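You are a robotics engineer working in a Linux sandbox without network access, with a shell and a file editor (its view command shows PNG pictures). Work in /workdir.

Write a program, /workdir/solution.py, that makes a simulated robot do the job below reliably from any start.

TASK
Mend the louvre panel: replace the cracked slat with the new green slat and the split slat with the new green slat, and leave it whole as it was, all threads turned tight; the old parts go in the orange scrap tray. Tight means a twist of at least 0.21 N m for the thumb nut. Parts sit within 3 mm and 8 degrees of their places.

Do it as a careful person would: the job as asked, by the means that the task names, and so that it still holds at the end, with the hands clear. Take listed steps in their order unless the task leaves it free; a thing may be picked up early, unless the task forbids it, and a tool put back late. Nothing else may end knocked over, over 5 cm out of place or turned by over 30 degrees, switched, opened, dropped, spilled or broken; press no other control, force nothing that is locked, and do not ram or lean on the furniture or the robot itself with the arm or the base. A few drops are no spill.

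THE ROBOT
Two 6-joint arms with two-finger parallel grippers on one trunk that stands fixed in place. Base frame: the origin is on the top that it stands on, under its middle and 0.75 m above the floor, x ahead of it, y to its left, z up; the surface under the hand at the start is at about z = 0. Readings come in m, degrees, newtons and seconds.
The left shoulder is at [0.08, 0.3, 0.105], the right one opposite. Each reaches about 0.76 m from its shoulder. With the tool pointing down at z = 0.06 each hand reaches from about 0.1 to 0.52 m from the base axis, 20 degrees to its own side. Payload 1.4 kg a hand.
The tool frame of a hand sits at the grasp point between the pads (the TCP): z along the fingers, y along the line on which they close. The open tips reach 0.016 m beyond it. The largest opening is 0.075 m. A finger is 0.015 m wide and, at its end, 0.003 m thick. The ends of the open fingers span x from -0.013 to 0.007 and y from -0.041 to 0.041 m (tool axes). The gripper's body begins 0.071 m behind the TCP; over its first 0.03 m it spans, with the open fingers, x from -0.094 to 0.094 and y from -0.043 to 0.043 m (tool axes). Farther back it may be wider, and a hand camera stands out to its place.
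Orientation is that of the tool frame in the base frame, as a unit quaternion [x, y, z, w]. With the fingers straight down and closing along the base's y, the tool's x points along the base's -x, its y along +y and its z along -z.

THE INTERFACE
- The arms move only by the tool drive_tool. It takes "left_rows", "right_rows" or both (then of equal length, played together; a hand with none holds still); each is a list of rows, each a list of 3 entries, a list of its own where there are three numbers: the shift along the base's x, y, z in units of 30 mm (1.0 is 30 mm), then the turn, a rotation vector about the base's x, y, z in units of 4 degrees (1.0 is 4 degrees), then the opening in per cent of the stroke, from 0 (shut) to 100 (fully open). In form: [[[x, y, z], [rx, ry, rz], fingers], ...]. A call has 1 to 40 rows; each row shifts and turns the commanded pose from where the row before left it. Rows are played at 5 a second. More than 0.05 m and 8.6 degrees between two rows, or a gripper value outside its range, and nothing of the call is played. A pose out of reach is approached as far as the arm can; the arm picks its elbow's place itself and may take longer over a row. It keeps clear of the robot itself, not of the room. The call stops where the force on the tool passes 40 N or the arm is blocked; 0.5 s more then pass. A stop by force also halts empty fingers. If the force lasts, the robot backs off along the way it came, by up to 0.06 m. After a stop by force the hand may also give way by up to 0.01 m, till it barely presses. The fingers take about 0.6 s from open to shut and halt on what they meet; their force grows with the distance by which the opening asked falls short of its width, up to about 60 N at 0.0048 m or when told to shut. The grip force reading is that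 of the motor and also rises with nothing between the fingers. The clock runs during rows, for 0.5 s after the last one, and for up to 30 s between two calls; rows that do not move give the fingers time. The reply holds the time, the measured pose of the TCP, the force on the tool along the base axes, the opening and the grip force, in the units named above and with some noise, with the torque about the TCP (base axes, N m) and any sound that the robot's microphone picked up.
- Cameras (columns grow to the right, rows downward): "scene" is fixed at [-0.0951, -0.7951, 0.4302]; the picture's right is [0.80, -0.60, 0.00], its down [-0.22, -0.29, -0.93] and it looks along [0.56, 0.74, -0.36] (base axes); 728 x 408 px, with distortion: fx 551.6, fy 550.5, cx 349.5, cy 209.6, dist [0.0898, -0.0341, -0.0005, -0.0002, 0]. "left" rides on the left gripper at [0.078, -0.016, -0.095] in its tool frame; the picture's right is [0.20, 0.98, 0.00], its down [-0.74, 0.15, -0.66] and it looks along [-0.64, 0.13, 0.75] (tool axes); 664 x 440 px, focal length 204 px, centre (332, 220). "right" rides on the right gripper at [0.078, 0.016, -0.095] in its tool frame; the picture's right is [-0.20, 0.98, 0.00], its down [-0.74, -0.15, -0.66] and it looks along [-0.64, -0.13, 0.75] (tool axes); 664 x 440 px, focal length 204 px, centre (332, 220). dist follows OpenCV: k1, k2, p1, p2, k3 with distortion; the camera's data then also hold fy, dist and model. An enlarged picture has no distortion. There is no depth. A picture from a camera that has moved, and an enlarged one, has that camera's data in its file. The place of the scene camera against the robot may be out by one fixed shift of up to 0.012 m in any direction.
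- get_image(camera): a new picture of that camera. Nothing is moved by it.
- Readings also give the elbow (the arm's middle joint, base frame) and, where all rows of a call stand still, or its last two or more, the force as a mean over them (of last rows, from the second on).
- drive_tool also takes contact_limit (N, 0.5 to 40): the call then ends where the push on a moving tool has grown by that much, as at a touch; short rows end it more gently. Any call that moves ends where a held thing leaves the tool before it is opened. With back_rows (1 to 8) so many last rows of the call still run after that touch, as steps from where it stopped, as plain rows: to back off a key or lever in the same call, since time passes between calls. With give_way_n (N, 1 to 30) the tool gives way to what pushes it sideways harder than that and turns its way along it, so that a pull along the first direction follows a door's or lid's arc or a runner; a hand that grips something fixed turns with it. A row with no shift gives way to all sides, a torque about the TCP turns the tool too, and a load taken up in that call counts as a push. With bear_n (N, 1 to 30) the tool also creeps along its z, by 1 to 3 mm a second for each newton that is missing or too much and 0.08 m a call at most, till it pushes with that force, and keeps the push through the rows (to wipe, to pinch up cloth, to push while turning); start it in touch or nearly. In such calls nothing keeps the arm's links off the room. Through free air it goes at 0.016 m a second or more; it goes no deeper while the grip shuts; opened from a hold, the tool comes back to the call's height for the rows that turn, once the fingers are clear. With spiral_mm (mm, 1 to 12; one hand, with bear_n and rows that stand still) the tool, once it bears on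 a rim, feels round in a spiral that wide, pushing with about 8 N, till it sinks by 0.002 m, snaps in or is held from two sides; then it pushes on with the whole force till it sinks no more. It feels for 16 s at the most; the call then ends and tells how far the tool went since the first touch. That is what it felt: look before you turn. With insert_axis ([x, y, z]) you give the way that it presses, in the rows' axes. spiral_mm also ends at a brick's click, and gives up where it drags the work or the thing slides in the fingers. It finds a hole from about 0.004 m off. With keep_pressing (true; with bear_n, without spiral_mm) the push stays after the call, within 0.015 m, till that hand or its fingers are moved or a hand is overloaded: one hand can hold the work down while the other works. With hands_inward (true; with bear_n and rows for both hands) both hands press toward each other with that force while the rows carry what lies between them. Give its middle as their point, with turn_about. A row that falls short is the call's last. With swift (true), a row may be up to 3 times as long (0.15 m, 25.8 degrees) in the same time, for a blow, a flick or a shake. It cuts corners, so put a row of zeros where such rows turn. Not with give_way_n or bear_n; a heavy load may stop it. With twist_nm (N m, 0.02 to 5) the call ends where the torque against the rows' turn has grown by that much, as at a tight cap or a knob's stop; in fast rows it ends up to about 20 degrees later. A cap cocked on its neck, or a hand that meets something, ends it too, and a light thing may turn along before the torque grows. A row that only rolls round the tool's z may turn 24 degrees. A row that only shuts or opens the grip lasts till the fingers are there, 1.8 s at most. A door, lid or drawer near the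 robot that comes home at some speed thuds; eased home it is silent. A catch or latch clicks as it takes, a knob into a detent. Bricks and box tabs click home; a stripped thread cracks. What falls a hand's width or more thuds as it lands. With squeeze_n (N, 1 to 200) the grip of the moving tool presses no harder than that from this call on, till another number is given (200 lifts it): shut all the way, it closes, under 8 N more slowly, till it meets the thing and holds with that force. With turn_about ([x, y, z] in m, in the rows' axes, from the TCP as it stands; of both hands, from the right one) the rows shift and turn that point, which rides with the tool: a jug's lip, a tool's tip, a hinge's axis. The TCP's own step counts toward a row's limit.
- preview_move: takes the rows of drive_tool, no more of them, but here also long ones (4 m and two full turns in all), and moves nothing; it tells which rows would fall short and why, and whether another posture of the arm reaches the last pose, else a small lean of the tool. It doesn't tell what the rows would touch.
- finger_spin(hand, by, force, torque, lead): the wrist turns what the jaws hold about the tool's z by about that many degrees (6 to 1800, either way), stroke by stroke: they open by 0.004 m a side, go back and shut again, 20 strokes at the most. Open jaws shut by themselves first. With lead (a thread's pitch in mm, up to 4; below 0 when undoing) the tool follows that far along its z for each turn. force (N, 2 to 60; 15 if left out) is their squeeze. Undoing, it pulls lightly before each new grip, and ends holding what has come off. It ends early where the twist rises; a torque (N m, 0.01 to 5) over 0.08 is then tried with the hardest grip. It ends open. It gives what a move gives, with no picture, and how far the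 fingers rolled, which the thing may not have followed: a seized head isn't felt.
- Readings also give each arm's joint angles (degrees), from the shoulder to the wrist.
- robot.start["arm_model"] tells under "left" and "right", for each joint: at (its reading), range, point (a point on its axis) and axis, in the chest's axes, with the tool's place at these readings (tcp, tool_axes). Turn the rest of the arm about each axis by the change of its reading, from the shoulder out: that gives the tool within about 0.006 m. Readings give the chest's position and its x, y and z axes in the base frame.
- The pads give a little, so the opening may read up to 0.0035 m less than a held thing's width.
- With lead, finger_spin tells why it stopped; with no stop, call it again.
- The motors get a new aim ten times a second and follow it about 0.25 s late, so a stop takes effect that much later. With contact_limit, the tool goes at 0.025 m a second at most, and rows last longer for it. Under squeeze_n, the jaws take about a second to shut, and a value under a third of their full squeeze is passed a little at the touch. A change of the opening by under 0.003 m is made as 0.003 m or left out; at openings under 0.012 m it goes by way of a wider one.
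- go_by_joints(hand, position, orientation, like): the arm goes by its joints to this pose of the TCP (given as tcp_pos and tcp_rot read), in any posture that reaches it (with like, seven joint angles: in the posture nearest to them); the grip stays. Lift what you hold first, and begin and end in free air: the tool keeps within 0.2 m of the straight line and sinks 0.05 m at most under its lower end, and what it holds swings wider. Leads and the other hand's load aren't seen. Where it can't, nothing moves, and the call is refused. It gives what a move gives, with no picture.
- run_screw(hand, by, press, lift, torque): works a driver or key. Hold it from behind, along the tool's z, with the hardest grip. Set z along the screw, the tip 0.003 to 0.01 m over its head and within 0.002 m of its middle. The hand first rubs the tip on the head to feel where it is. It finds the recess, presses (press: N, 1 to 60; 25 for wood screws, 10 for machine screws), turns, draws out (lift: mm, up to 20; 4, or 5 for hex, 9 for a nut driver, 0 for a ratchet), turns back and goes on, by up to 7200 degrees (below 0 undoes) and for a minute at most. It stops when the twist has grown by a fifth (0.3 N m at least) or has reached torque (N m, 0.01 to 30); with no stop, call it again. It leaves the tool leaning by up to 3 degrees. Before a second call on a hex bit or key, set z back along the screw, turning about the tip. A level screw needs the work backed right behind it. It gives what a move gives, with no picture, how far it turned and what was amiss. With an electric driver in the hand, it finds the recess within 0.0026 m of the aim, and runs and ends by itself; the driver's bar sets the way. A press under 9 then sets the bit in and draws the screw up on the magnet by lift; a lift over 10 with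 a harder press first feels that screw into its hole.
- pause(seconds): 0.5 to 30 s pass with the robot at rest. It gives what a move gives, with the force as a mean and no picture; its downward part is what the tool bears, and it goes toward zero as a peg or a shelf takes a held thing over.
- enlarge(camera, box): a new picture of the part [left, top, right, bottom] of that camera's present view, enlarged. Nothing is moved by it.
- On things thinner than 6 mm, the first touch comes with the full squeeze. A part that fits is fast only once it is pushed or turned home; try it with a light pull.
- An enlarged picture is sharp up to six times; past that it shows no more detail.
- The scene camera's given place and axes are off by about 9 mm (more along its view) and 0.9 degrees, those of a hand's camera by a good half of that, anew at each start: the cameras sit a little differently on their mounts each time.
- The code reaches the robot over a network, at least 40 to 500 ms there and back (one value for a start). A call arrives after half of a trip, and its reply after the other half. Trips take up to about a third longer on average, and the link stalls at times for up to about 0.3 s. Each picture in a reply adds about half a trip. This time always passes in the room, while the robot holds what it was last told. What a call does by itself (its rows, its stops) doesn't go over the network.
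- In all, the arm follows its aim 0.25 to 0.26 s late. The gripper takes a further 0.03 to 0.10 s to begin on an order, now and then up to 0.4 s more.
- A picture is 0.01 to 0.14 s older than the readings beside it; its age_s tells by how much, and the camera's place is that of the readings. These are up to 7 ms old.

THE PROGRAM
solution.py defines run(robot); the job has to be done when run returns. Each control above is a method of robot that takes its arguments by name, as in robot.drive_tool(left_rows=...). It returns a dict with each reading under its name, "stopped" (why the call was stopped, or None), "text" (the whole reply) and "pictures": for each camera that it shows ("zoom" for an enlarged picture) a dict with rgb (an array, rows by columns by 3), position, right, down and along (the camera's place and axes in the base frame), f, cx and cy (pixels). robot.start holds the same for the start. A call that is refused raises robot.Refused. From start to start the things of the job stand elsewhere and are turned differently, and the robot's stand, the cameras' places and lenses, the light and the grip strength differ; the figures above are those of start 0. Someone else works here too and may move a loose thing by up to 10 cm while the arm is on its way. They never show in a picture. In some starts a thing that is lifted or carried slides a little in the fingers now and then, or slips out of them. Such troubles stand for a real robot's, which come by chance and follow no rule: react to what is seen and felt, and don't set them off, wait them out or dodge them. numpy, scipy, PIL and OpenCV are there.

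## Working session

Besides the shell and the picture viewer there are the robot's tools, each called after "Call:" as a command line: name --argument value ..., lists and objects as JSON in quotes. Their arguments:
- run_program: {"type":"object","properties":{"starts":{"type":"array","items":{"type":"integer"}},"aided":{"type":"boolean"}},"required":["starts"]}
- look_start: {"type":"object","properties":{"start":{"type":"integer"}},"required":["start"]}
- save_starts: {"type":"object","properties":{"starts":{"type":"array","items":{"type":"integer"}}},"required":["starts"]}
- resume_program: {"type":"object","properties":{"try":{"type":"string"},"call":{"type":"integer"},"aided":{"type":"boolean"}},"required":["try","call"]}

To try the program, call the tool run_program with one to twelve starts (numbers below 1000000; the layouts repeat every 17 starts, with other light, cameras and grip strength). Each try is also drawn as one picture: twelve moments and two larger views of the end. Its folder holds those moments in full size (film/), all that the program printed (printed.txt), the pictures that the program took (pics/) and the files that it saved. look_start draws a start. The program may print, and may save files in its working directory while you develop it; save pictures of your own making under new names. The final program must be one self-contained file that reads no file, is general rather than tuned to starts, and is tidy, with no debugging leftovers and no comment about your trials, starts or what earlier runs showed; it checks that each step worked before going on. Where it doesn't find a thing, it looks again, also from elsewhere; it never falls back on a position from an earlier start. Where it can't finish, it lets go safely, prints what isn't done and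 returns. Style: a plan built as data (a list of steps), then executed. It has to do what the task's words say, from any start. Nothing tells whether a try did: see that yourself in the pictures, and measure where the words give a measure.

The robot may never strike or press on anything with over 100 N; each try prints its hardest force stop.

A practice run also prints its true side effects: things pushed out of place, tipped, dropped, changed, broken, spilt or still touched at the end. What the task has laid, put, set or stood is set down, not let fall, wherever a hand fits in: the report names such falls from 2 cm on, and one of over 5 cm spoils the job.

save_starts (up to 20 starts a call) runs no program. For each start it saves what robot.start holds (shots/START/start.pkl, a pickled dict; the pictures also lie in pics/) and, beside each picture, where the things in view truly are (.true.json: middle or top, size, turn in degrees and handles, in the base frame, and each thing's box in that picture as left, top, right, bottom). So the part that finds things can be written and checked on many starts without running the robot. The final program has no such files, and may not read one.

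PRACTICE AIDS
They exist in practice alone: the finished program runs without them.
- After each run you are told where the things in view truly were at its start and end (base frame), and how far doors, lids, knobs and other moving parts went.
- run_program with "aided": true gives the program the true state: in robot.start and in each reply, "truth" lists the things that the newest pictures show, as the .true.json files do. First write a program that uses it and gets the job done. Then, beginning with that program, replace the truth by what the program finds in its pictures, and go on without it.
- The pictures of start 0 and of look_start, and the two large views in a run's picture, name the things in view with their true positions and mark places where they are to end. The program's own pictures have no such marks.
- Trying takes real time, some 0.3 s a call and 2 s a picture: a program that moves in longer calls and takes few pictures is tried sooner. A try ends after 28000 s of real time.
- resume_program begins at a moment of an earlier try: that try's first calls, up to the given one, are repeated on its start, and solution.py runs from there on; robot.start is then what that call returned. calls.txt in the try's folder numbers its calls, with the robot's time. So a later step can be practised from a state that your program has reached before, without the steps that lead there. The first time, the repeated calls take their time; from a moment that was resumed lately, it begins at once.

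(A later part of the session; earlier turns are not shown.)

View /workdir/tmp/hands.png

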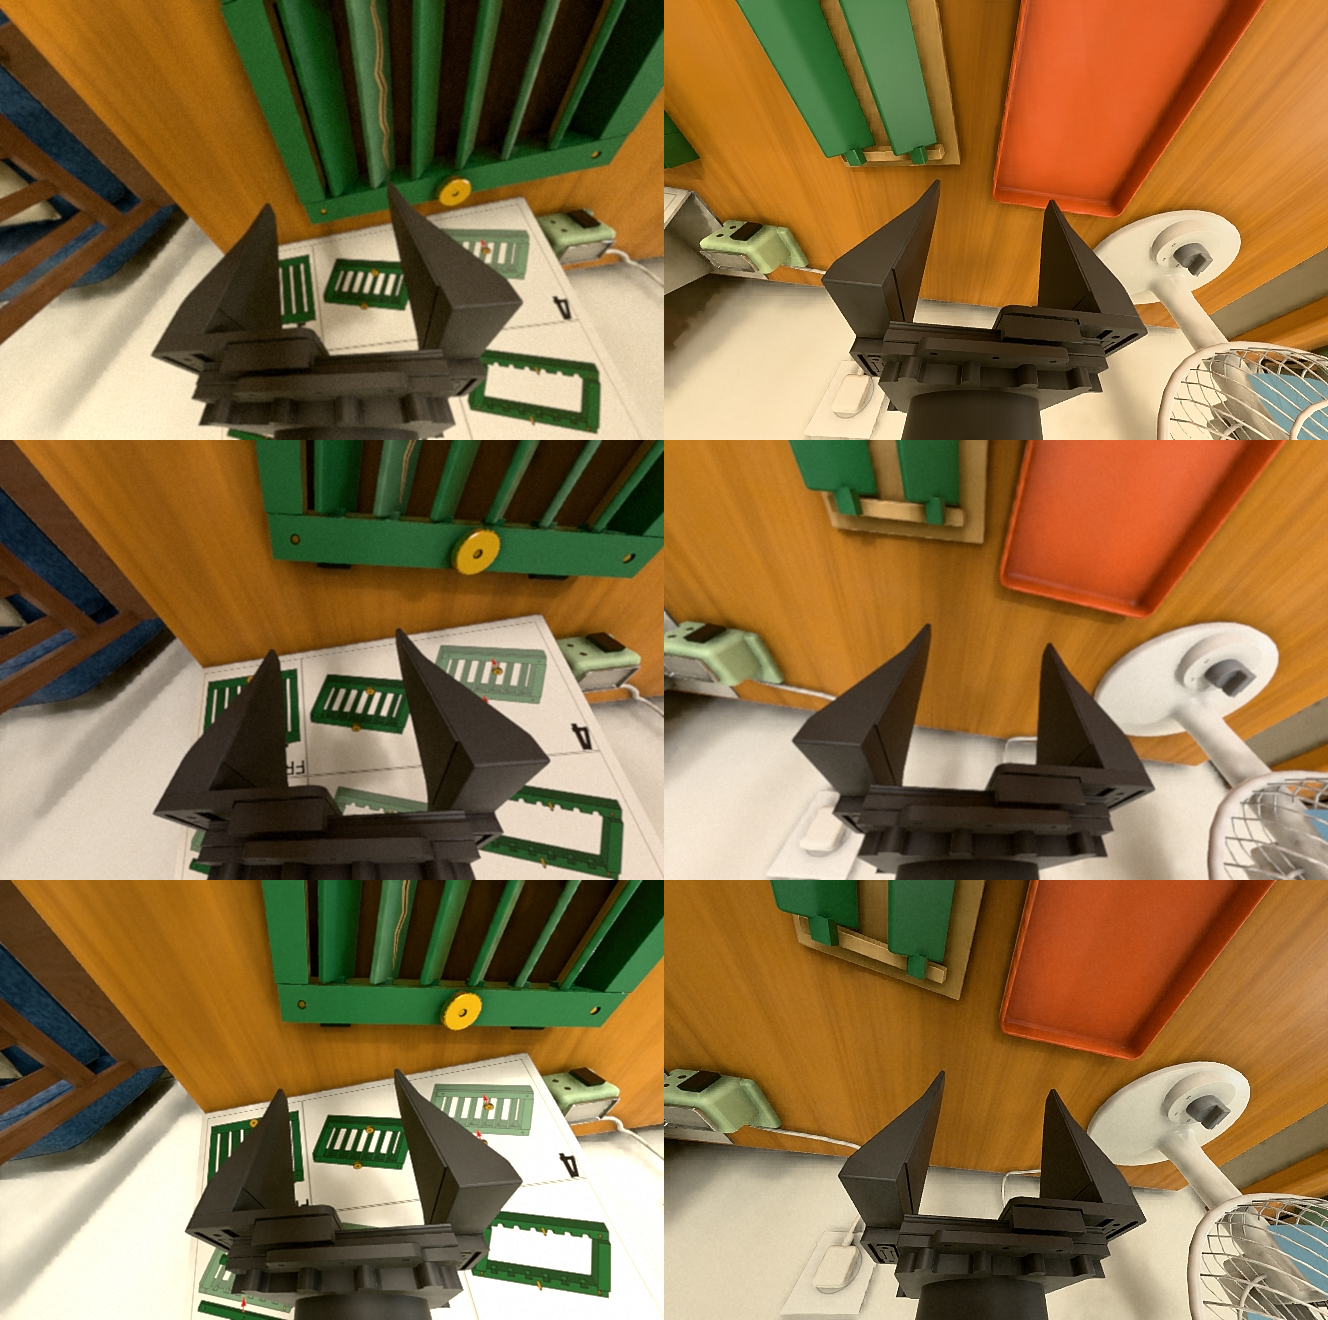

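```bash
cd /workdir; cat > solution.py <<'EOF'
import numpy as np
from PIL import Image
def run(robot):
    print([k for k in dir(robot) if not k.startswith('_')])
    print(robot.start.keys())
    for i,(cam,box) in enumerate([('scene',[470,120,728,270]),('scene',[440,220,700,370]),('scene',[230,240,450,380]),('scene',[230,190,380,270]),
                    ('left',[50,0,330,190]),('right',[300,60,600,260])]):
        r=robot.enlarge(camera=cam,box=box)
        print(r['text'])
        p=r['pictures']['zoom']
        print({k:(v.shape if k=='rgb' else v) for k,v in p.items()})
    print(robot.start.get('truth'))
EOF
```

```text
(no output)
```

Call:
run_program --starts '[5]' --aided true

```text
start 5: the program ran to its end; ended at 1 s after 6 calls; force stops 0; side effects: none; picture: runs/002_start5/film.png
truly, at the start (base frame, m): green louvre frame middle [0.33, -0.169, 0.025], turned -99.0 degrees; green slat middle [0.341, -0.07, 0.021], turned -99.0 degrees; green slat middle [0.33, 0.225, 0.03], turned -91.0 degrees; green slat middle [0.328, -0.149, 0.021], turned -99.0 degrees; green slat middle [0.321, -0.188, 0.021], turned -99.0 degrees; green slat middle [0.329, 0.163, 0.03], turned -91.0 degrees; green slat middle [0.308, -0.267, 0.021], turned -99.0 degrees; cover strip middle [0.236, -0.154, 0.032], turned -99.0 degrees; cover strip middle [0.413, -0.183, 0.032], turned -99.0 degrees; thumb nut middle [0.236, -0.154, 0.044], turned -99.0 degrees; thumb nut middle [0.413, -0.183, 0.044], turned -99.0 degrees; cracked slat middle [0.334, -0.109, 0.021], turned -99.0 degrees; split slat middle [0.315, -0.228, 0.021], turned -99.0 degrees; orange scrap tray top [0.333, 0.362, 0.004], turned -88.0 degrees; orange scrap tray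 middle [0.333, 0.362, 0.015], turned -88.0 degrees; slat rest middle [0.33, 0.194, 0.012], turned -91.0 degrees
truly, at the end (base frame, m): green louvre frame middle [0.33, -0.169, 0.025], turned -99.0 degrees; green slat middle [0.341, -0.07, 0.021], turned -99.0 degrees; green slat middle [0.33, 0.225, 0.03], turned -91.0 degrees; green slat middle [0.328, -0.149, 0.021], turned -99.0 degrees; green slat middle [0.321, -0.188, 0.021], turned -99.0 degrees; green slat middle [0.329, 0.163, 0.03], turned -91.0 degrees; green slat middle [0.308, -0.267, 0.021], turned -99.0 degrees; cover strip middle [0.236, -0.154, 0.032], turned -99.0 degrees; cover strip middle [0.413, -0.183, 0.032], turned -99.0 degrees; thumb nut middle [0.236, -0.154, 0.044], turned -99.0 degrees; thumb nut middle [0.413, -0.183, 0.044], turned -99.0 degrees; cracked slat middle [0.334, -0.109, 0.021], turned -99.0 degrees; split slat middle [0.315, -0.228, 0.021], turned -99.0 degrees; orange scrap tray top [0.333, 0.362, 0.004], turned -88.0 degrees; orange scrap tray middle [0.333, 0.362, 0.015], turned -88.0 degrees; slat rest middle [0.33, 0.194, 0.012], turned -91.0 degrees

{'position': array([ 0.3225, -0.2812,  0.2178]), 'right': array([ 0.2035,  0.9791, -0.004 ]), 'down': array([ 0.7603, -0.1555,  0.6307]), 'along': array([ 0.6169, -0.1314, -0.776 ]), 'f': 449.1, 'cx': 72.4, 'cy': 352.0, 'age_s': 0.037, 'rgb': (440, 664, 3)}
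[{'name': 'green louvre frame', 'centre': [0.33, -0.169, 0.025], 'size': [0.3, 0.221, 0.049], 'yaw': -99.0, 'tilt': 0, 'foot_top_z': [0.0, 0.049]}, {'name': 'green slat', 'centre': [0.341, -0.07, 0.021], 'size': [0.033, 0.172, 0.038], 'yaw': -99.0, 'tilt': 0, 'foot_top_z': [0.002, 0.04]}, {'name': 'green slat', 'centre': [0.33, 0.225, 0.03], 'size': [0.033, 0.172, 0.038], 'yaw': -91.0, 'tilt': 0, 'foot_top_z': [0.011, 0.049]}, {'name': 'green slat', 'centre': [0.328, -0.149, 0.021], 'size': [0.033, 0.172, 0.038], 'yaw': -99.0, 'tilt': 0, 'foot_top_z': [0.002, 0.04]}, {'name': 'green slat', 'centre': [0.321, -0.188, 0.021], 'size': [0.033, 0.172, 0.038], 'yaw': -99.0, 'tilt': 0, 'foot_top_z': [0.002, 0.04]}, {'name': 'green slat', 'centre': [0.329, 0.163, 0.03], 'size': [0.033, 0.172, 0.038], 'yaw': -91.0, 'tilt': 0, 'foot_top_z': [0.011, 0.049]}, {'name': 'green slat', 'centre': [0.308, -0.267, 0.021], 'size': [0.033, 0.172, 0.038], 'yaw': -99.0, 'tilt': 0, 'foot_top_z': [0.002, 0.04]}, {'name': 'cover strip', 'centre': [0.236, -0.154, 0.032], 'size': [0.296, 0.029, 0.01], 'yaw': -99.0, 'tilt': 0, 'foot_top_z': [0.027, 0.037]}, {'name': 'cover strip', 'centre': [0.413, -0.183, 0.032], 'size': [0.296, 0.029, 0.01], 'yaw': -99.0, 'tilt': 0, 'foot_top_z': [0.027, 0.037]}, {'name': 'thumb nut', 'centre': [0.236, -0.154, 0.044], 'size': [0.028, 0.028, 0.014], 'yaw': -99.0, 'tilt': 0, 'foot_top_z': [0.037, 0.051]}, {'name': 'thumb nut', 'centre': [0.413, -0.183, 0.044], 'size': [0.028, 0.028, 0.014], 'yaw': -99.0, 'tilt': 0, 'foot_top_z': [0.037, 0.051]}, {'name': 'cracked slat', 'centre': [0.334, -0.109, 0.021], 'size': [0.033, 0.172, 0.038], 'yaw': -99.0, 'tilt': 0, 'foot_top_z': [0.002, 0.04]}, {'name': 'split slat', 'centre': [0.315, -0.228, 0.021], 'size': [0.033, 0.172,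 0.038], 'yaw': -99.0, 'tilt': 0, 'foot_top_z': [0.002, 0.04]}, {'name': 'orange scrap tray', 'top': [0.333, 0.362, 0.004], 'size': [0.14, 0.22], 'yaw': -88.0}, {'name': 'orange scrap tray', 'centre': [0.333, 0.362, 0.015], 'size': [0.15, 0.23, 0.03], 'yaw': -88.0, 'tilt': 0, 'foot_top_z': [0.0, 0.03]}, {'name': 'slat rest', 'centre': [0.33, 0.194, 0.012], 'size': [0.13, 0.2, 0.024], 'yaw': -91.0, 'tilt': 0, 'foot_top_z': [0.0, 0.024]}]
```

```bash
cd /workdir; ls -R runs/002_start5 | head -40; cat runs/002_start5/printed.txt | cut -c1-400 | head -60; cat runs/002_start5/calls.txt; cat > tile.py <<'EOF'
import sys
from PIL import Image, ImageDraw
def tile(files,out,cols=2,scale=1.0,crop=None):
    ims=[Image.open(f).convert('RGB') for f in files]
    if crop: ims=[i.crop(crop) for i in ims]
    if scale!=1: ims=[i.resize((int(i.width*scale),int(i.height*scale)),Image.LANCZOS) for i in ims]
    w=max(i.width for i in ims);h=max(i.height for i in ims)
    rows=(len(ims)+cols-1)//cols
    W=Image.new('RGB',(w*cols,h*rows))
    for k,i in enumerate(ims):
        d=ImageDraw.Draw(i); t=files[k].split('/')[-1]; d.rectangle((0,0,6*len(t)+4,11),fill=(0,0,0)); d.text((2,0),t,fill=(255,255,0))
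        W.paste(i,((k%cols)*w,(k//cols)*h))
    W.save(out)
if __name__=='__main__':
    tile(sys.argv[4:],sys.argv[1],int(sys.argv[2]),float(sys.argv[3]))
EOF
python3 tile.py tmp/a.png 2 1 runs/002_start5/pics/*zoom*.png
```

```text
runs/002_start5:
calls.txt
film
film.png
pics
printed.txt
solution.py

runs/002_start5/film:
00_0s.png
01_0s.png
02_0s.png
03_0s.png
04_0s.png
05_0s.png
06_1s.png
07_1s.png
08_1s.png
09_1s.png
10_1s.png
11_1s.png

runs/002_start5/pics:
000_left.json
000_left.png
000_right.json
000_right.png
000_scene.json
000_scene.png
001_zoom.json
001_zoom.png
002_zoom.json
002_zoom.png
003_zoom.json
003_zoom.png
004_zoom.json
004_zoom.png
005_zoom.json
005_zoom.png
006_zoom.json
['Refused', 'start']
dict_keys(['stopped', 'text', 'clock', 'left_tcp_pos', 'left_tcp_rot', 'left_ft_force', 'left_torque', 'left_opening', 'left_grasp_force', 'left_joint angles', 'left_elbow', 'right_tcp_pos', 'right_tcp_rot', 'right_ft_force', 'right_torque', 'right_opening', 'right_grasp_force', 'right_joint angles', 'right_elbow', 'chest position', 'chest axes', 'truth', 'pictures', 'arm_model'])
2.74 times; it has an f, cx and cy of its own
{'position': array([ 0.1762, -0.9167,  0.3249]), 'right': array([ 0.9754, -0.2206,  0.    ]), 'down': array([-0.0492, -0.2176, -0.9748]), 'along': array([ 0.215 ,  0.9508, -0.2231]), 'f': 1508.8, 'cx': -289.4, 'cy': 243.8, 'age_s': 0.053, 'rgb': (409, 728, 3)}
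2.74 times; it has an f, cx and cy of its own
{'position': array([ 0.1762, -0.9167,  0.3249]), 'right': array([ 0.9754, -0.2206,  0.    ]), 'down': array([-0.0492, -0.2176, -0.9748]), 'along': array([ 0.215 ,  0.9508, -0.2231]), 'f': 1512.0, 'cx': -226.0, 'cy': -28.0, 'age_s': 0.052, 'rgb': (409, 728, 3)}
2.94 times; it has an f, cx and cy of its own
{'position': array([ 0.1762, -0.9167,  0.3249]), 'right': array([ 0.9754, -0.2206,  0.    ]), 'down': array([-0.0492, -0.2176, -0.9748]), 'along': array([ 0.215 ,  0.9508, -0.2231]), 'f': 1621.2, 'cx': 391.6, 'cy': -89.3, 'age_s': 0.028, 'rgb': (409, 728, 3)}
4.87 times; it has an f, cx and cy of its own
{'position': array([ 0.1762, -0.9167,  0.3249]), 'right': array([ 0.9754, -0.2206,  0.    ]), 'down': array([-0.0492, -0.2176, -0.9748]), 'along': array([ 0.215 ,  0.9508, -0.2231]), 'f': 2686.0, 'cx': 579.3, 'cy': 104.9, 'age_s': 0.038, 'rgb': (409, 728, 3)}
2.32 times; it has an f, cx and cy of its own
{'position': array([0.3222, 0.281 , 0.2152]), 'right': array([-0.2027,  0.9792,  0.    ]), 'down': array([0.7506, 0.1554, 0.6423]), 'along': array([ 0.6289,  0.1302, -0.7664]), 'f': 472.7, 'cx': 660.8, 'cy': 509.5, 'age_s': 0.035, 'rgb': (440, 664, 3)}
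2.20 times; it has an f, cx and cy of its own
{'position': array([ 0.3225, -0.2812,  0.2178]), 'right': array([ 0.2035,  0.9791, -0.004 ]), 'down': array([ 0.7603, -0.1555,  0.6307]), 'along': array([ 0.6169, -0.1314, -0.776 ]), 'f': 449.1, 'cx': 72.4, 'cy': 352.0, 'age_s': 0.037, 'rgb': (440, 664, 3)}
[{'name': 'green louvre frame', 'centre': [0.33, -0.169, 0.025], 'size': [0.3, 0.221, 0.049], 'yaw': -99.0, 'tilt': 0, 'foot_top_z': [0.0, 0.049]}, {'name': 'green slat', 'centre': [0.341, -0.07, 0.021], 'size': [0.033, 0.172, 0.038], 'yaw': -99.0, 'tilt': 0, 'foot_top_z': [0.002, 0.04]}, {'name': 'green slat', 'centre': [0.33, 0.225, 0.03], 'size': [0.033, 0.172, 0.038], 'yaw': -91.0, 'tilt': 0, 
1 0.1 s enlarge
2 0.2 s enlarge
3 0.3 s enlarge
4 0.4 s enlarge
5 0.5 s enlarge
6 0.6 s enlarge
```

View /workdir/tmp/a.png

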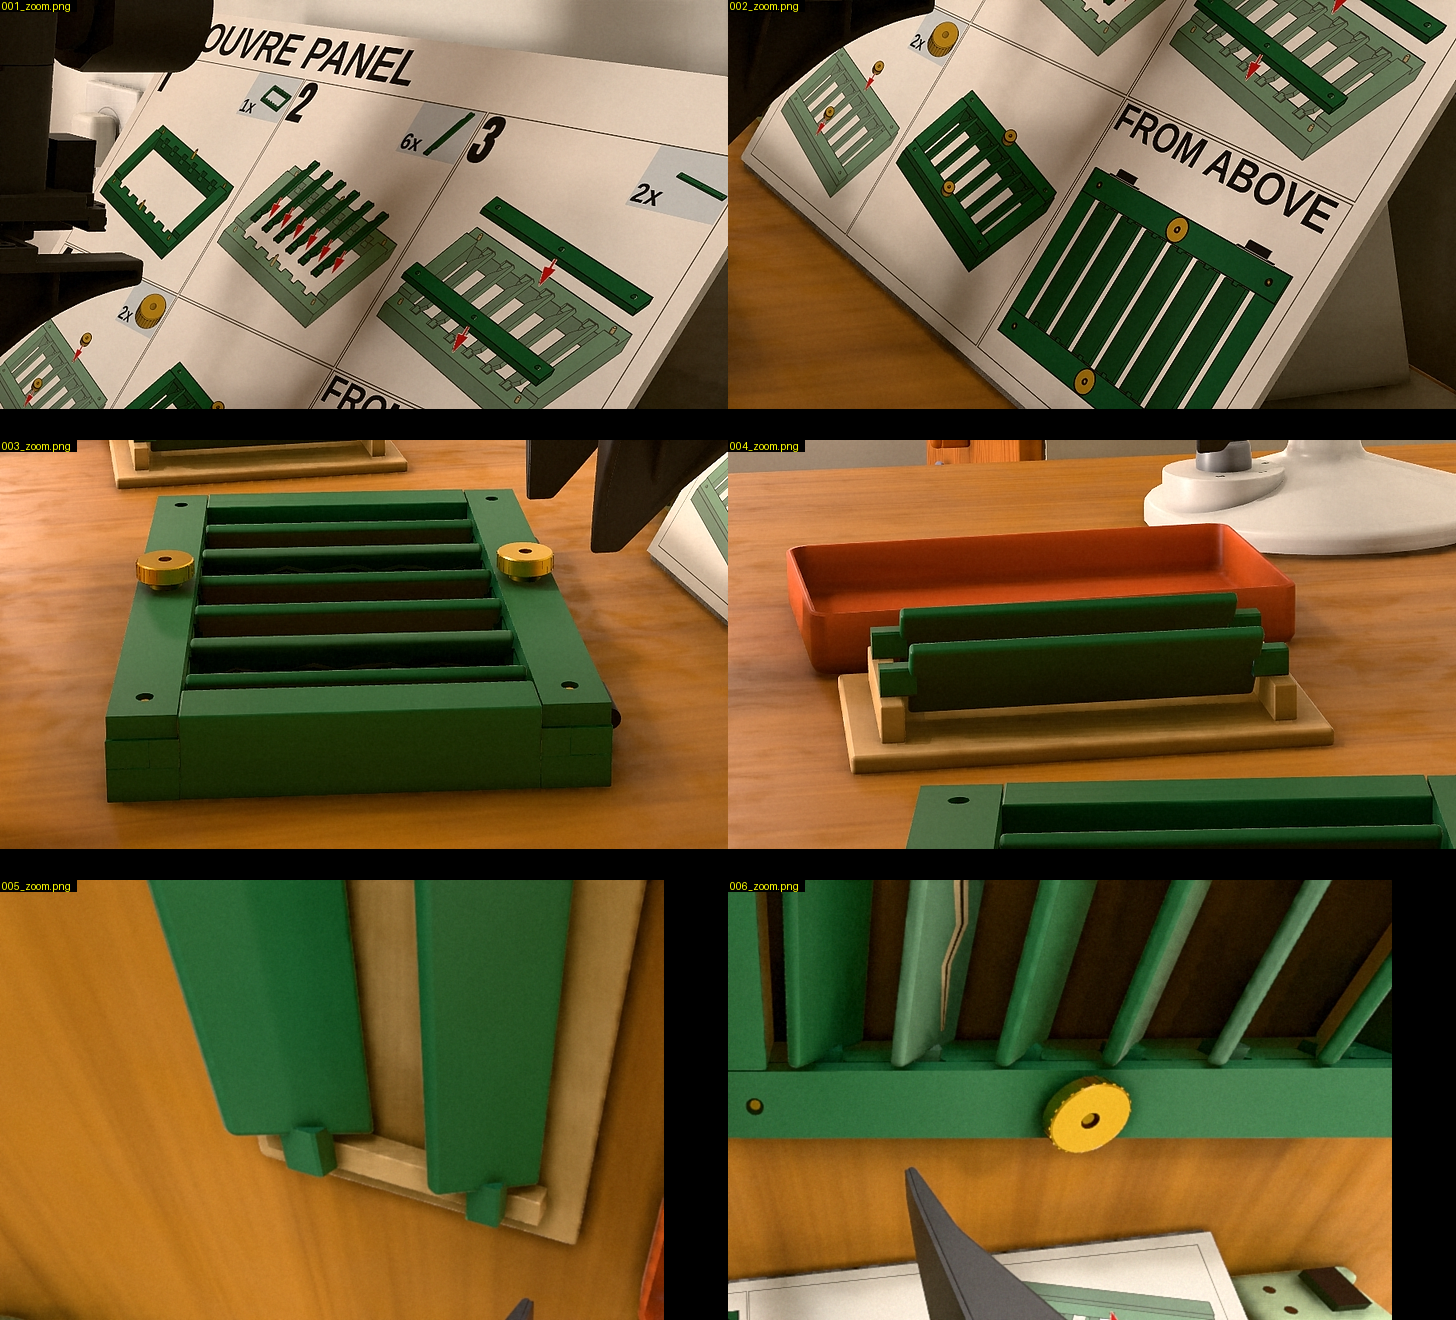

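```bash
cd /workdir; cat > kin.py <<'EOF'
import numpy as np, pickle
from scipy.spatial.transform import Rotation as Rot
def rv(v): return Rot.from_rotvec(v).as_matrix()
IDX=[0,1,3,4,5,6]
class Arm:
    def __init__(s,start,hand):
        m=start['arm_model'][hand]
        s.at=np.radians(m['at'])[IDX]; s.rng=np.radians(m['range'])[IDX]
        c=np.array(start['chest position'])
        s.pt=np.array(m['point'])[IDX]+c; s.ax=np.array(m['axis'])[IDX]; s.ax/=np.linalg.norm(s.ax,axis=1)[:,None]
        s.T0=np.eye(4); s.T0[:3,3]=np.array(m['tcp'])+c
        s.T0[:3,:3]=Rot.from_matrix(np.array(m['tool_axes']).T).as_matrix()
    def fk(s,q,jac=False):
        T=np.eye(4); P=[];A=[]
        for i in range(6):
            P.append(T[:3,:3]@s.pt[i]+T[:3,3]);A.append(T[:3,:3]@s.ax[i])
            E=np.eye(4);E[:3,:3]=rv(s.ax[i]*(q[i]-s.at[i]));E[:3,3]=s.pt[i]-E[:3,:3]@s.pt[i]
            T=T@E
        T=T@s.T0
        if not jac: return T
        P=np.array(P);A=np.array(A)
        return T,np.vstack([np.cross(A,T[:3,3]-P).T,A.T]),P
    def ik(s,G,q=None):
        q=s.at.copy() if q is None else q.copy()
        for it in range(100):
            T,J,_=s.fk(q,True)
            e=np.r_[G[:3,3]-T[:3,3],0.2*Rot.from_matrix(G[:3,:3]@T[:3,:3].T).as_rotvec()]
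            J[3:]*=0.2
            if np.linalg.norm(e)<1e-5:break
            d=np.linalg.solve(J.T@J+1e-4*np.eye(6),J.T@e)
            d*=min(1,0.3/np.abs(d).max())
            q=np.clip(q+d,s.rng[:,0],s.rng[:,1])
        return q,np.linalg.norm(e)
DOWN=np.diag([-1.,1,-1])
def pose(p,yaw=0,roll=0,pitch=0):
    T=np.eye(4);T[:3,3]=p
    T[:3,:3]=rv([0,0,np.radians(yaw)])@rv([np.radians(roll),0,0])@rv([0,np.radians(pitch),0])@DOWN
    return T
if __name__=='__main__':
    np.set_printoptions(precision=3,suppress=True,linewidth=150)
    st=pickle.load(open('shots/0/start.pkl','rb'))
    R=Arm(st,'right');L=Arm(st,'left')
    def t(a,name,*args,**k):
        q,e=a.ik(pose(*args,**k)); print(name,args,k,np.degrees(q).round(0),round(e,4))
    for p in ([.2,-.145,.044],[.46,-.184,.044],[.443,-.152,.044],[.46,-.184,.10]):
        for yaw in (-14,10,90,-90): t(R,'nut',p,yaw=yaw)
    for p in ([.37,-.12,.03],[.28,-.225,.03],[.34,.24,.04],[.34,.24,.08],[.27,.233,.04],[.34,.15,.04]):
        for yaw in (-14,0,13):
            for pitch in (0,-15): t(R,'slat',p,yaw=yaw,roll=40,pitch=pitch)
    for p in ([.32,.33,.02],[.32,.37,.02],[.27,.37,.02],[.32,.40,.02]):
        for roll in (40,55,70): t(R,'tray',p,roll=roll)
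EOF
python3 kin.py
```

```text
nut ([0.2, -0.145, 0.044],) {'yaw': -14} [ 38.  -5. 129.  57.  90.  52.] 0.0
nut ([0.2, -0.145, 0.044],) {'yaw': 10} [ 42.  -3. 126.  57.  90.  32.] 0.0
nut ([0.2, -0.145, 0.044],) {'yaw': 90} [ 55.  -3. 126.  57.  90. -35.] 0.0
nut ([0.2, -0.145, 0.044],) {'yaw': -90} [ 38. -18. 139.  60.  90. 118.] 0.0364
nut ([0.46, -0.184, 0.044],) {'yaw': -14} [13. 44. 62. 74. 90. 27.] 0.0
nut ([0.46, -0.184, 0.044],) {'yaw': 10} [16. 45. 60. 75. 90.  6.] 0.0
nut ([0.46, -0.184, 0.044],) {'yaw': 90} [ 22.  37.  73.  69.  90. -68.] 0.0
nut ([0.46, -0.184, 0.044],) {'yaw': -90} [ 10.  32.  83.  66.  90. 100.] 0.0
nut ([0.443, -0.152, 0.044],) {'yaw': -14} [18. 42. 66. 72. 90. 32.] 0.0
nut ([0.443, -0.152, 0.044],) {'yaw': 10} [20. 44. 63. 74. 90. 10.] 0.0
nut ([0.443, -0.152, 0.044],) {'yaw': 90} [ 27.  37.  74.  69.  90. -63.] 0.0
nut ([0.443, -0.152, 0.044],) {'yaw': -90} [ 15.  29.  86.  65.  90. 105.] 0.0
nut ([0.46, -0.184, 0.1],) {'yaw': -14} [13. 45. 47. 88. 90. 27.] 0.0
nut ([0.46, -0.184, 0.1],) {'yaw': 10} [16. 47. 43. 88. 90.  6.] 0.0072
nut ([0.46, -0.184, 0.1],) {'yaw': 90} [ 22.  37.  61.  82.  90. -68.] 0.0
nut ([0.46, -0.184, 0.1],) {'yaw': -90} [ 10.  31.  71.  78.  90. 100.] 0.0
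slat ([0.37, -0.12, 0.03],) {'yaw': -14, 'roll': 40, 'pitch': 0} [ 11.  16. 119.  25.  54.  32.] 0.0
slat ([0.37, -0.12, 0.03],) {'yaw': -14, 'roll': 40, 'pitch': -15} [ 14.   5. 134.   6.  65.  42.] 0.0
slat ([0.37, -0.12, 0.03],) {'yaw': 0, 'roll': 40, 'pitch': 0} [ 12.  24. 108.  39.  51.  15.] 0.0
slat ([0.37, -0.12, 0.03],) {'yaw': 0, 'roll': 40, 'pitch': -15} [ 13.  11. 125.  16.  57.  27.] 0.0
slat ([0.37, -0.12, 0.03],) {'yaw': 13, 'roll': 40, 'pitch': 0} [13. 31. 96. 53. 50. -0.] 0.0
slat ([0.37, -0.12, 0.03],) {'yaw': 13, 'roll': 40, 'pitch': -15} [ 12.  17. 116.  28.  51.  11.] 0.0
slat ([0.28, -0.225, 0.03],) {'yaw': -14, 'roll': 40, 'pitch': 0} [ -9.   1. 136.  39.  50.   6.] 0.0
slat ([0.28, -0.225, 0.03],) {'yaw': -14, 'roll': 40, 'pitch': -15} [ -9. -15. 150.  23.  53.  18.] 0.0
slat ([0.28, -0.225, 0.03],) {'yaw': 0, 'roll': 40, 'pitch': 0} [ -7.   9. 127.  50.  50.  -9.] 0.0
slat ([0.28, -0.225, 0.03],) {'yaw': 0, 'roll': 40, 'pitch': -15} [ -9.  -6. 142.  32.  49.   1.] 0.0
slat ([0.28, -0.225, 0.03],) {'yaw': 13, 'roll': 40, 'pitch': 0} [ -4.  15. 120.  59.  52. -22.] 0.0
slat ([0.28, -0.225, 0.03],) {'yaw': 13, 'roll': 40, 'pitch': -15} [ -8.   2. 133.  43.  48. -14.] 0.0
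slat ([0.34, 0.24, 0.04],) {'yaw': -14, 'roll': 40, 'pitch': 0} [55. 51. 63. 28. 77. 74.] 0.0
slat ([0.34, 0.24, 0.04],) {'yaw': -14, 'roll': 40, 'pitch': -15} [60. 45. 73. 19. 94. 78.] 0.0
slat ([0.34, 0.24, 0.04],) {'yaw': 0, 'roll': 40, 'pitch': 0} [53. 60. 46. 40. 67. 60.] 0.0
slat ([0.34, 0.24, 0.04],) {'yaw': 0, 'roll': 40, 'pitch': -15} [57. 48. 68. 22. 83. 65.] 0.0
slat ([0.34, 0.24, 0.04],) {'yaw': 13, 'roll': 40, 'pitch': 0} [52. 80.  6. 65. 60. 47.] 0.0079
slat ([0.34, 0.24, 0.04],) {'yaw': 13, 'roll': 40, 'pitch': -15} [55. 53. 58. 29. 73. 53.] 0.0
slat ([0.34, 0.24, 0.08],) {'yaw': -14, 'roll': 40, 'pitch': 0} [55. 50. 56. 36. 77. 74.] 0.0
slat ([0.34, 0.24, 0.08],) {'yaw': -14, 'roll': 40, 'pitch': -15} [60. 43. 67. 27. 94. 78.] 0.0
slat ([0.34, 0.24, 0.08],) {'yaw': 0, 'roll': 40, 'pitch': 0} [53. 60. 36. 50. 67. 60.] 0.0
slat ([0.34, 0.24, 0.08],) {'yaw': 0, 'roll': 40, 'pitch': -15} [57. 47. 62. 30. 83. 65.] 0.0
slat ([0.34, 0.24, 0.08],) {'yaw': 13, 'roll': 40, 'pitch': 0} [52. 75.  8. 68. 60. 48.] 0.0165
slat ([0.34, 0.24, 0.08],) {'yaw': 13, 'roll': 40, 'pitch': -15} [55. 52. 51. 38. 73. 53.] 0.0
slat ([0.27, 0.233, 0.04],) {'yaw': -14, 'roll': 40, 'pitch': 0} [62. 40. 82. 18. 81. 79.] 0.0
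slat ([0.27, 0.233, 0.04],) {'yaw': -14, 'roll': 40, 'pitch': -15} [67. 37. 88. 14. 99. 83.] 0.0
slat ([0.27, 0.233, 0.04],) {'yaw': 0, 'roll': 40, 'pitch': 0} [59. 46. 73. 26. 71. 65.] 0.0
slat ([0.27, 0.233, 0.04],) {'yaw': 0, 'roll': 40, 'pitch': -15} [64. 38. 85. 14. 87. 70.] 0.0
slat ([0.27, 0.233, 0.04],) {'yaw': 13, 'roll': 40, 'pitch': 0} [58. 53. 58. 38. 63. 52.] 0.0
slat ([0.27, 0.233, 0.04],) {'yaw': 13, 'roll': 40, 'pitch': -15} [61. 42. 79. 19. 77. 58.] 0.0
slat ([0.34, 0.15, 0.04],) {'yaw': -14, 'roll': 40, 'pitch': 0} [49. 35. 91. 17. 73. 68.] 0.0
slat ([0.34, 0.15, 0.04],) {'yaw': -14, 'roll': 40, 'pitch': -15} [ 54.  29. 100.   8.  90.  73.] 0.0
slat ([0.34, 0.15, 0.04],) {'yaw': 0, 'roll': 40, 'pitch': 0} [47. 41. 80. 28. 64. 54.] 0.0
slat ([0.34, 0.15, 0.04],) {'yaw': 0, 'roll': 40, 'pitch': -15} [51. 32. 95. 12. 79. 60.] 0.0
slat ([0.34, 0.15, 0.04],) {'yaw': 13, 'roll': 40, 'pitch': 0} [46. 49. 65. 42. 57. 40.] 0.0
slat ([0.34, 0.15, 0.04],) {'yaw': 13, 'roll': 40, 'pitch': -15} [48. 36. 88. 18. 69. 48.] 0.0
tray ([0.32, 0.33, 0.02],) {'roll': 40} [60. 74. 26. 41. 72. 67.] 0.0266
tray ([0.32, 0.33, 0.02],) {'roll': 55} [58. 72. 37. 20. 65. 71.] 0.0
tray ([0.32, 0.33, 0.02],) {'roll': 70} [ 57.  67.  60. -14.  60.  78.] 0.0
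tray ([0.32, 0.37, 0.02],) {'roll': 40} [62. 76. 23. 40. 73. 70.] 0.0539
tray ([0.32, 0.37, 0.02],) {'roll': 55} [60. 90.  3. 34. 67. 73.] 0.0198
tray ([0.32, 0.37, 0.02],) {'roll': 70} [59. 80. 33. -1. 61. 79.] 0.0
tray ([0.27, 0.37, 0.02],) {'roll': 40} [66. 86.  2. 51. 75. 73.] 0.0354
tray ([0.27, 0.37, 0.02],) {'roll': 55} [65. 81. 19. 27. 69. 75.] 0.0
tray ([0.27, 0.37, 0.02],) {'roll': 70} [ 64.  70.  54. -12.  65.  80.] 0.0
tray ([0.32, 0.4, 0.02],) {'roll': 40} [63. 78. 21. 38. 74. 72.] 0.0747
tray ([0.32, 0.4, 0.02],) {'roll': 55} [62. 82. 19. 24. 69. 75.] 0.042
tray ([0.32, 0.4, 0.02],) {'roll': 70} [61. 84. 26.  1. 64. 80.] 0.0167
```

```bash
cd /workdir; cat > solution.py <<'EOF'
import numpy as np
np.set_printoptions(precision=4,suppress=True,linewidth=170)
from scipy.spatial.transform import Rotation as Rot
def run(robot):
    def show(tag,r):
        print(tag,r['clock'],r['right_tcp_pos'],np.degrees((Rot.from_quat(r['right_tcp_rot'])*Rot.from_quat([0,1,0,0]).inv()).as_rotvec()).round(2),r['right_ft_force'],r['right_torque'],r['right_opening'],r['right_joint angles'],r['stopped'],list(r['pictures']))
    def mv(d,n=1,g=100,rot=(0,0,0),**k):
        r=robot.drive_tool(right_rows=[[[x/30/n for x in d],[x/4/n for x in rot],g]]*n,**k); show((d,rot,n),r); return r
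    show('start',robot.start)
    r=mv((0,0,0)); print(r['text'])
    mv((0,0,0)); mv((0,0,0))
    r=mv((0,0,30),3); print(r['text'])
    mv((0,0,0),3)
    mv((0,0,-30),3)
    mv((0,0,30),3)
    for i in range(6): mv((0,2,0))
    for i in range(8): mv((0,-2,0))
    for i in range(6): mv((-2,0,0))
    for i in range(8): mv((2,0,0))
    for i in range(6): mv((0,0,-2))
    for i in range(8): mv((0,0,2))
    for i in range(4): mv((0,0,0),rot=(1,0,0))
    for i in range(6): mv((0,0,0),rot=(-1,0,0))
    for i in range(4): mv((0,0,0),rot=(0,0,1))
    for i in range(6): mv((0,0,0),rot=(0,0,-1))
    r=robot.preview_move(right_rows=[[[0,10,0],[0,0,0],100]]); print(r)
    r=robot.pause(seconds=1); print(r['text'])
    r=robot.enlarge(camera='scene',box=[380,170,560,290])
    r=mv((0,0,0),4,g=0)
    r=robot.enlarge(camera='scene',box=[380,170,560,290])
    r=robot.get_image(camera='right'); print(r['text'], r.keys())
    r=robot.enlarge(camera='right',box=[260,150,420,256])
EOF
```

```text
(no output)
```

Call:
run_program --starts '[5]'

```text
start 5: the program ran to its end; ended at 60 s after 76 calls; force stops 0; side effects: none; picture: runs/003_start5/film.png
truly, at the start (base frame, m): green louvre frame middle [0.33, -0.169, 0.025], turned -99.0 degrees; green slat middle [0.341, -0.07, 0.021], turned -99.0 degrees; green slat middle [0.33, 0.225, 0.03], turned -91.0 degrees; green slat middle [0.328, -0.149, 0.021], turned -99.0 degrees; green slat middle [0.321, -0.188, 0.021], turned -99.0 degrees; green slat middle [0.329, 0.163, 0.03], turned -91.0 degrees; green slat middle [0.308, -0.267, 0.021], turned -99.0 degrees; cover strip middle [0.236, -0.154, 0.032], turned -99.0 degrees; cover strip middle [0.413, -0.183, 0.032], turned -99.0 degrees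; thumb nut middle [0.236, -0.154, 0.044], turned -99.0 degrees; thumb nut middle [0.413, -0.183, 0.044], turned -99.0 degrees; cracked slat middle [0.334, -0.109, 0.021], turned -99.0 degrees; split slat middle [0.315, -0.228, 0.021], turned -99.0 degrees; orange scrap tray top [0.333, 0.362, 0.004], turned -88.0 degrees; orange scrap tray middle [0.333, 0.362, 0.015], turned -88.0 degrees; slat rest middle [0.33, 0.194, 0.012], turned -91.0 degrees
truly, at the end (base frame, m): green louvre frame middle [0.33, -0.169, 0.025], turned -99.0 degrees; green slat middle [0.341, -0.07, 0.021], turned -99.0 degrees; green slat middle [0.33, 0.225, 0.03], turned -91.0 degrees; green slat middle [0.328, -0.149, 0.021], turned -99.0 degrees; green slat middle [0.321, -0.188, 0.021], turned -99.0 degrees; green slat middle [0.329, 0.163, 0.03], turned -91.0 degrees; green slat middle [0.308, -0.267, 0.021], turned -99.0 degrees; cover strip middle [0.236, -0.154, 0.032], turned -99.0 degrees; cover strip middle [0.413, -0.183, 0.032], turned -99.0 degrees; thumb nut middle [0.236, -0.154, 0.044], turned -99.0 degrees; thumb nut middle [0.413, -0.183, 0.044], turned -99.0 degrees; cracked slat middle [0.334, -0.109, 0.021], turned -99.0 degrees; split slat middle [0.315, -0.228, 0.021], turned -99.0 degrees; orange scrap tray top [0.333, 0.362, 0.004], turned -88.0 degrees; orange scrap tray middle [0.333, 0.362, 0.015], turned -88.0 degrees; slat rest middle [0.33, 0.194, 0.012], turned -91.0 degrees
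.145] [-1.61  1.38  2.98] [-1.0, 1.1, 0.4] [0.01, -0.03, 0.01] 0.0749 [0.8, 27.3, 0.0, 66.3, 87.7, 91.7, -2.2] None []
((0, 0, 0), (0, 0, -1), 1) 52.8 [0.3998, -0.3012, 0.145] [-1.6   1.37  1.83] [-0.6, -0.3, -0.8] [0.04, -0.01, 0.0] 0.0749 [0.7, 27.3, 0.0, 66.3, 87.7, 91.6, -1.1] None []
((0, 0, 0), (0, 0, -1), 1) 53.6 [0.3998, -0.3012, 0.145] [-1.6   1.26  1.03] [-0.5, -0.1, -0.9] [-0.01, 0.0, 0.01] 0.0749 [0.6, 27.3, 0.0, 66.3, 87.7, 91.7, -0.4] None []
((0, 0, 0), (0, 0, -1), 1) 54.4 [0.3999, -0.3009, 0.1452] [-1.72  1.26  0.34] [0.0, -0.8, -0.4] [0.03, -0.02, -0.01] 0.0749 [0.6, 27.3, 0.0, 66.3, 87.7, 91.7, 0.3] None []
((0, 0, 0), (0, 0, -1), 1) 55.2 [0.4, -0.3004, 0.1452] [-1.72  1.26 -1.03] [0.2, 1.0, 0.3] [0.01, 0.03, 0.02] 0.0749 [0.5, 27.3, 0.0, 66.3, 87.7, 91.7, 1.5] None []
((0, 0, 0), (0, 0, -1), 1) 56.0 [0.3997, -0.2999, 0.1451] [-1.72  1.26 -1.72] [0.3, 0.5, 0.2] [0.01, -0.02, 0.02] 0.0749 [0.5, 27.3, 0.0, 66.3, 87.7, 91.7, 2.2] None []
{'stopped': None, 'text': 'right hand would fall short: row 1 (row 1: joint 4 at its end (1 is at the shoulder); short by 0.24 m and 0.0 degrees; no clear posture reaches the last pose from here; it does with the tool turned by [10.0, -11.0, 0.0] degrees about the base axes)', 'right hand would fall short': 'row 1 (row 1: joint 4 at its end (1 is at the shoulder); short by 0.24 m and 0.0 degrees; no clear posture reaches the last pose from here; it does with the tool turned by [10.0, -11.0, 0.0] degrees about the base axes)', 'pictures': {}}
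clock: 57.6
left_tcp_pos: [0.3985, 0.2969, 0.1177]
left_tcp_rot: [0.0, 1.0, -0.002, -0.009]
left_ft_force: [0.1, -0.1, -0.1]
left_mean force: [-0.18, 0.02, 0.22]
left_torque: [0.01, 0.01, -0.01]
left_opening: 0.0749
left_grasp_force: 0.0
left_joint angles: [0.4, 25.8, 0.0, 74.6, 80.5, 89.8, 0.4]
left_elbow: [0.195, 0.299, 0.343]
right_tcp_pos: [0.3998, -0.2999, 0.1451]
right_tcp_rot: [0.015, 1.0, -0.015, -0.011]
right_ft_force: [0.5, 0.9, 0.3]
right_mean force: [-0.08, 0.16, -0.11]
right_torque: [0.03, 0.0, 0.01]
right_opening: 0.0749
right_grasp_force: 0.1
right_joint angles: [0.5, 27.3, 0.0, 66.3, 87.7, 91.7, 2.2]
right_elbow: [0.201, -0.299, 0.3401]
chest position: [0.0, -0.0, 0.1049]
chest axes: [[1.0, 0.0, 0.0], [0.0, 1.0, 0.0], [0.0, 0.0, 1.0]]
((0, 0, 0), (0, 0, 0), 4) 59.5 [0.3998, -0.3002, 0.1451] [-1.6   1.26 -1.95] [-0.1, 0.5, 0.9] [0.03, 0.01, -0.01] 0.0 [0.5, 27.3, 0.0, 66.3, 87.7, 91.7, 2.4] None []
taken dict_keys(['stopped', 'text', 'taken', 'pictures'])
```

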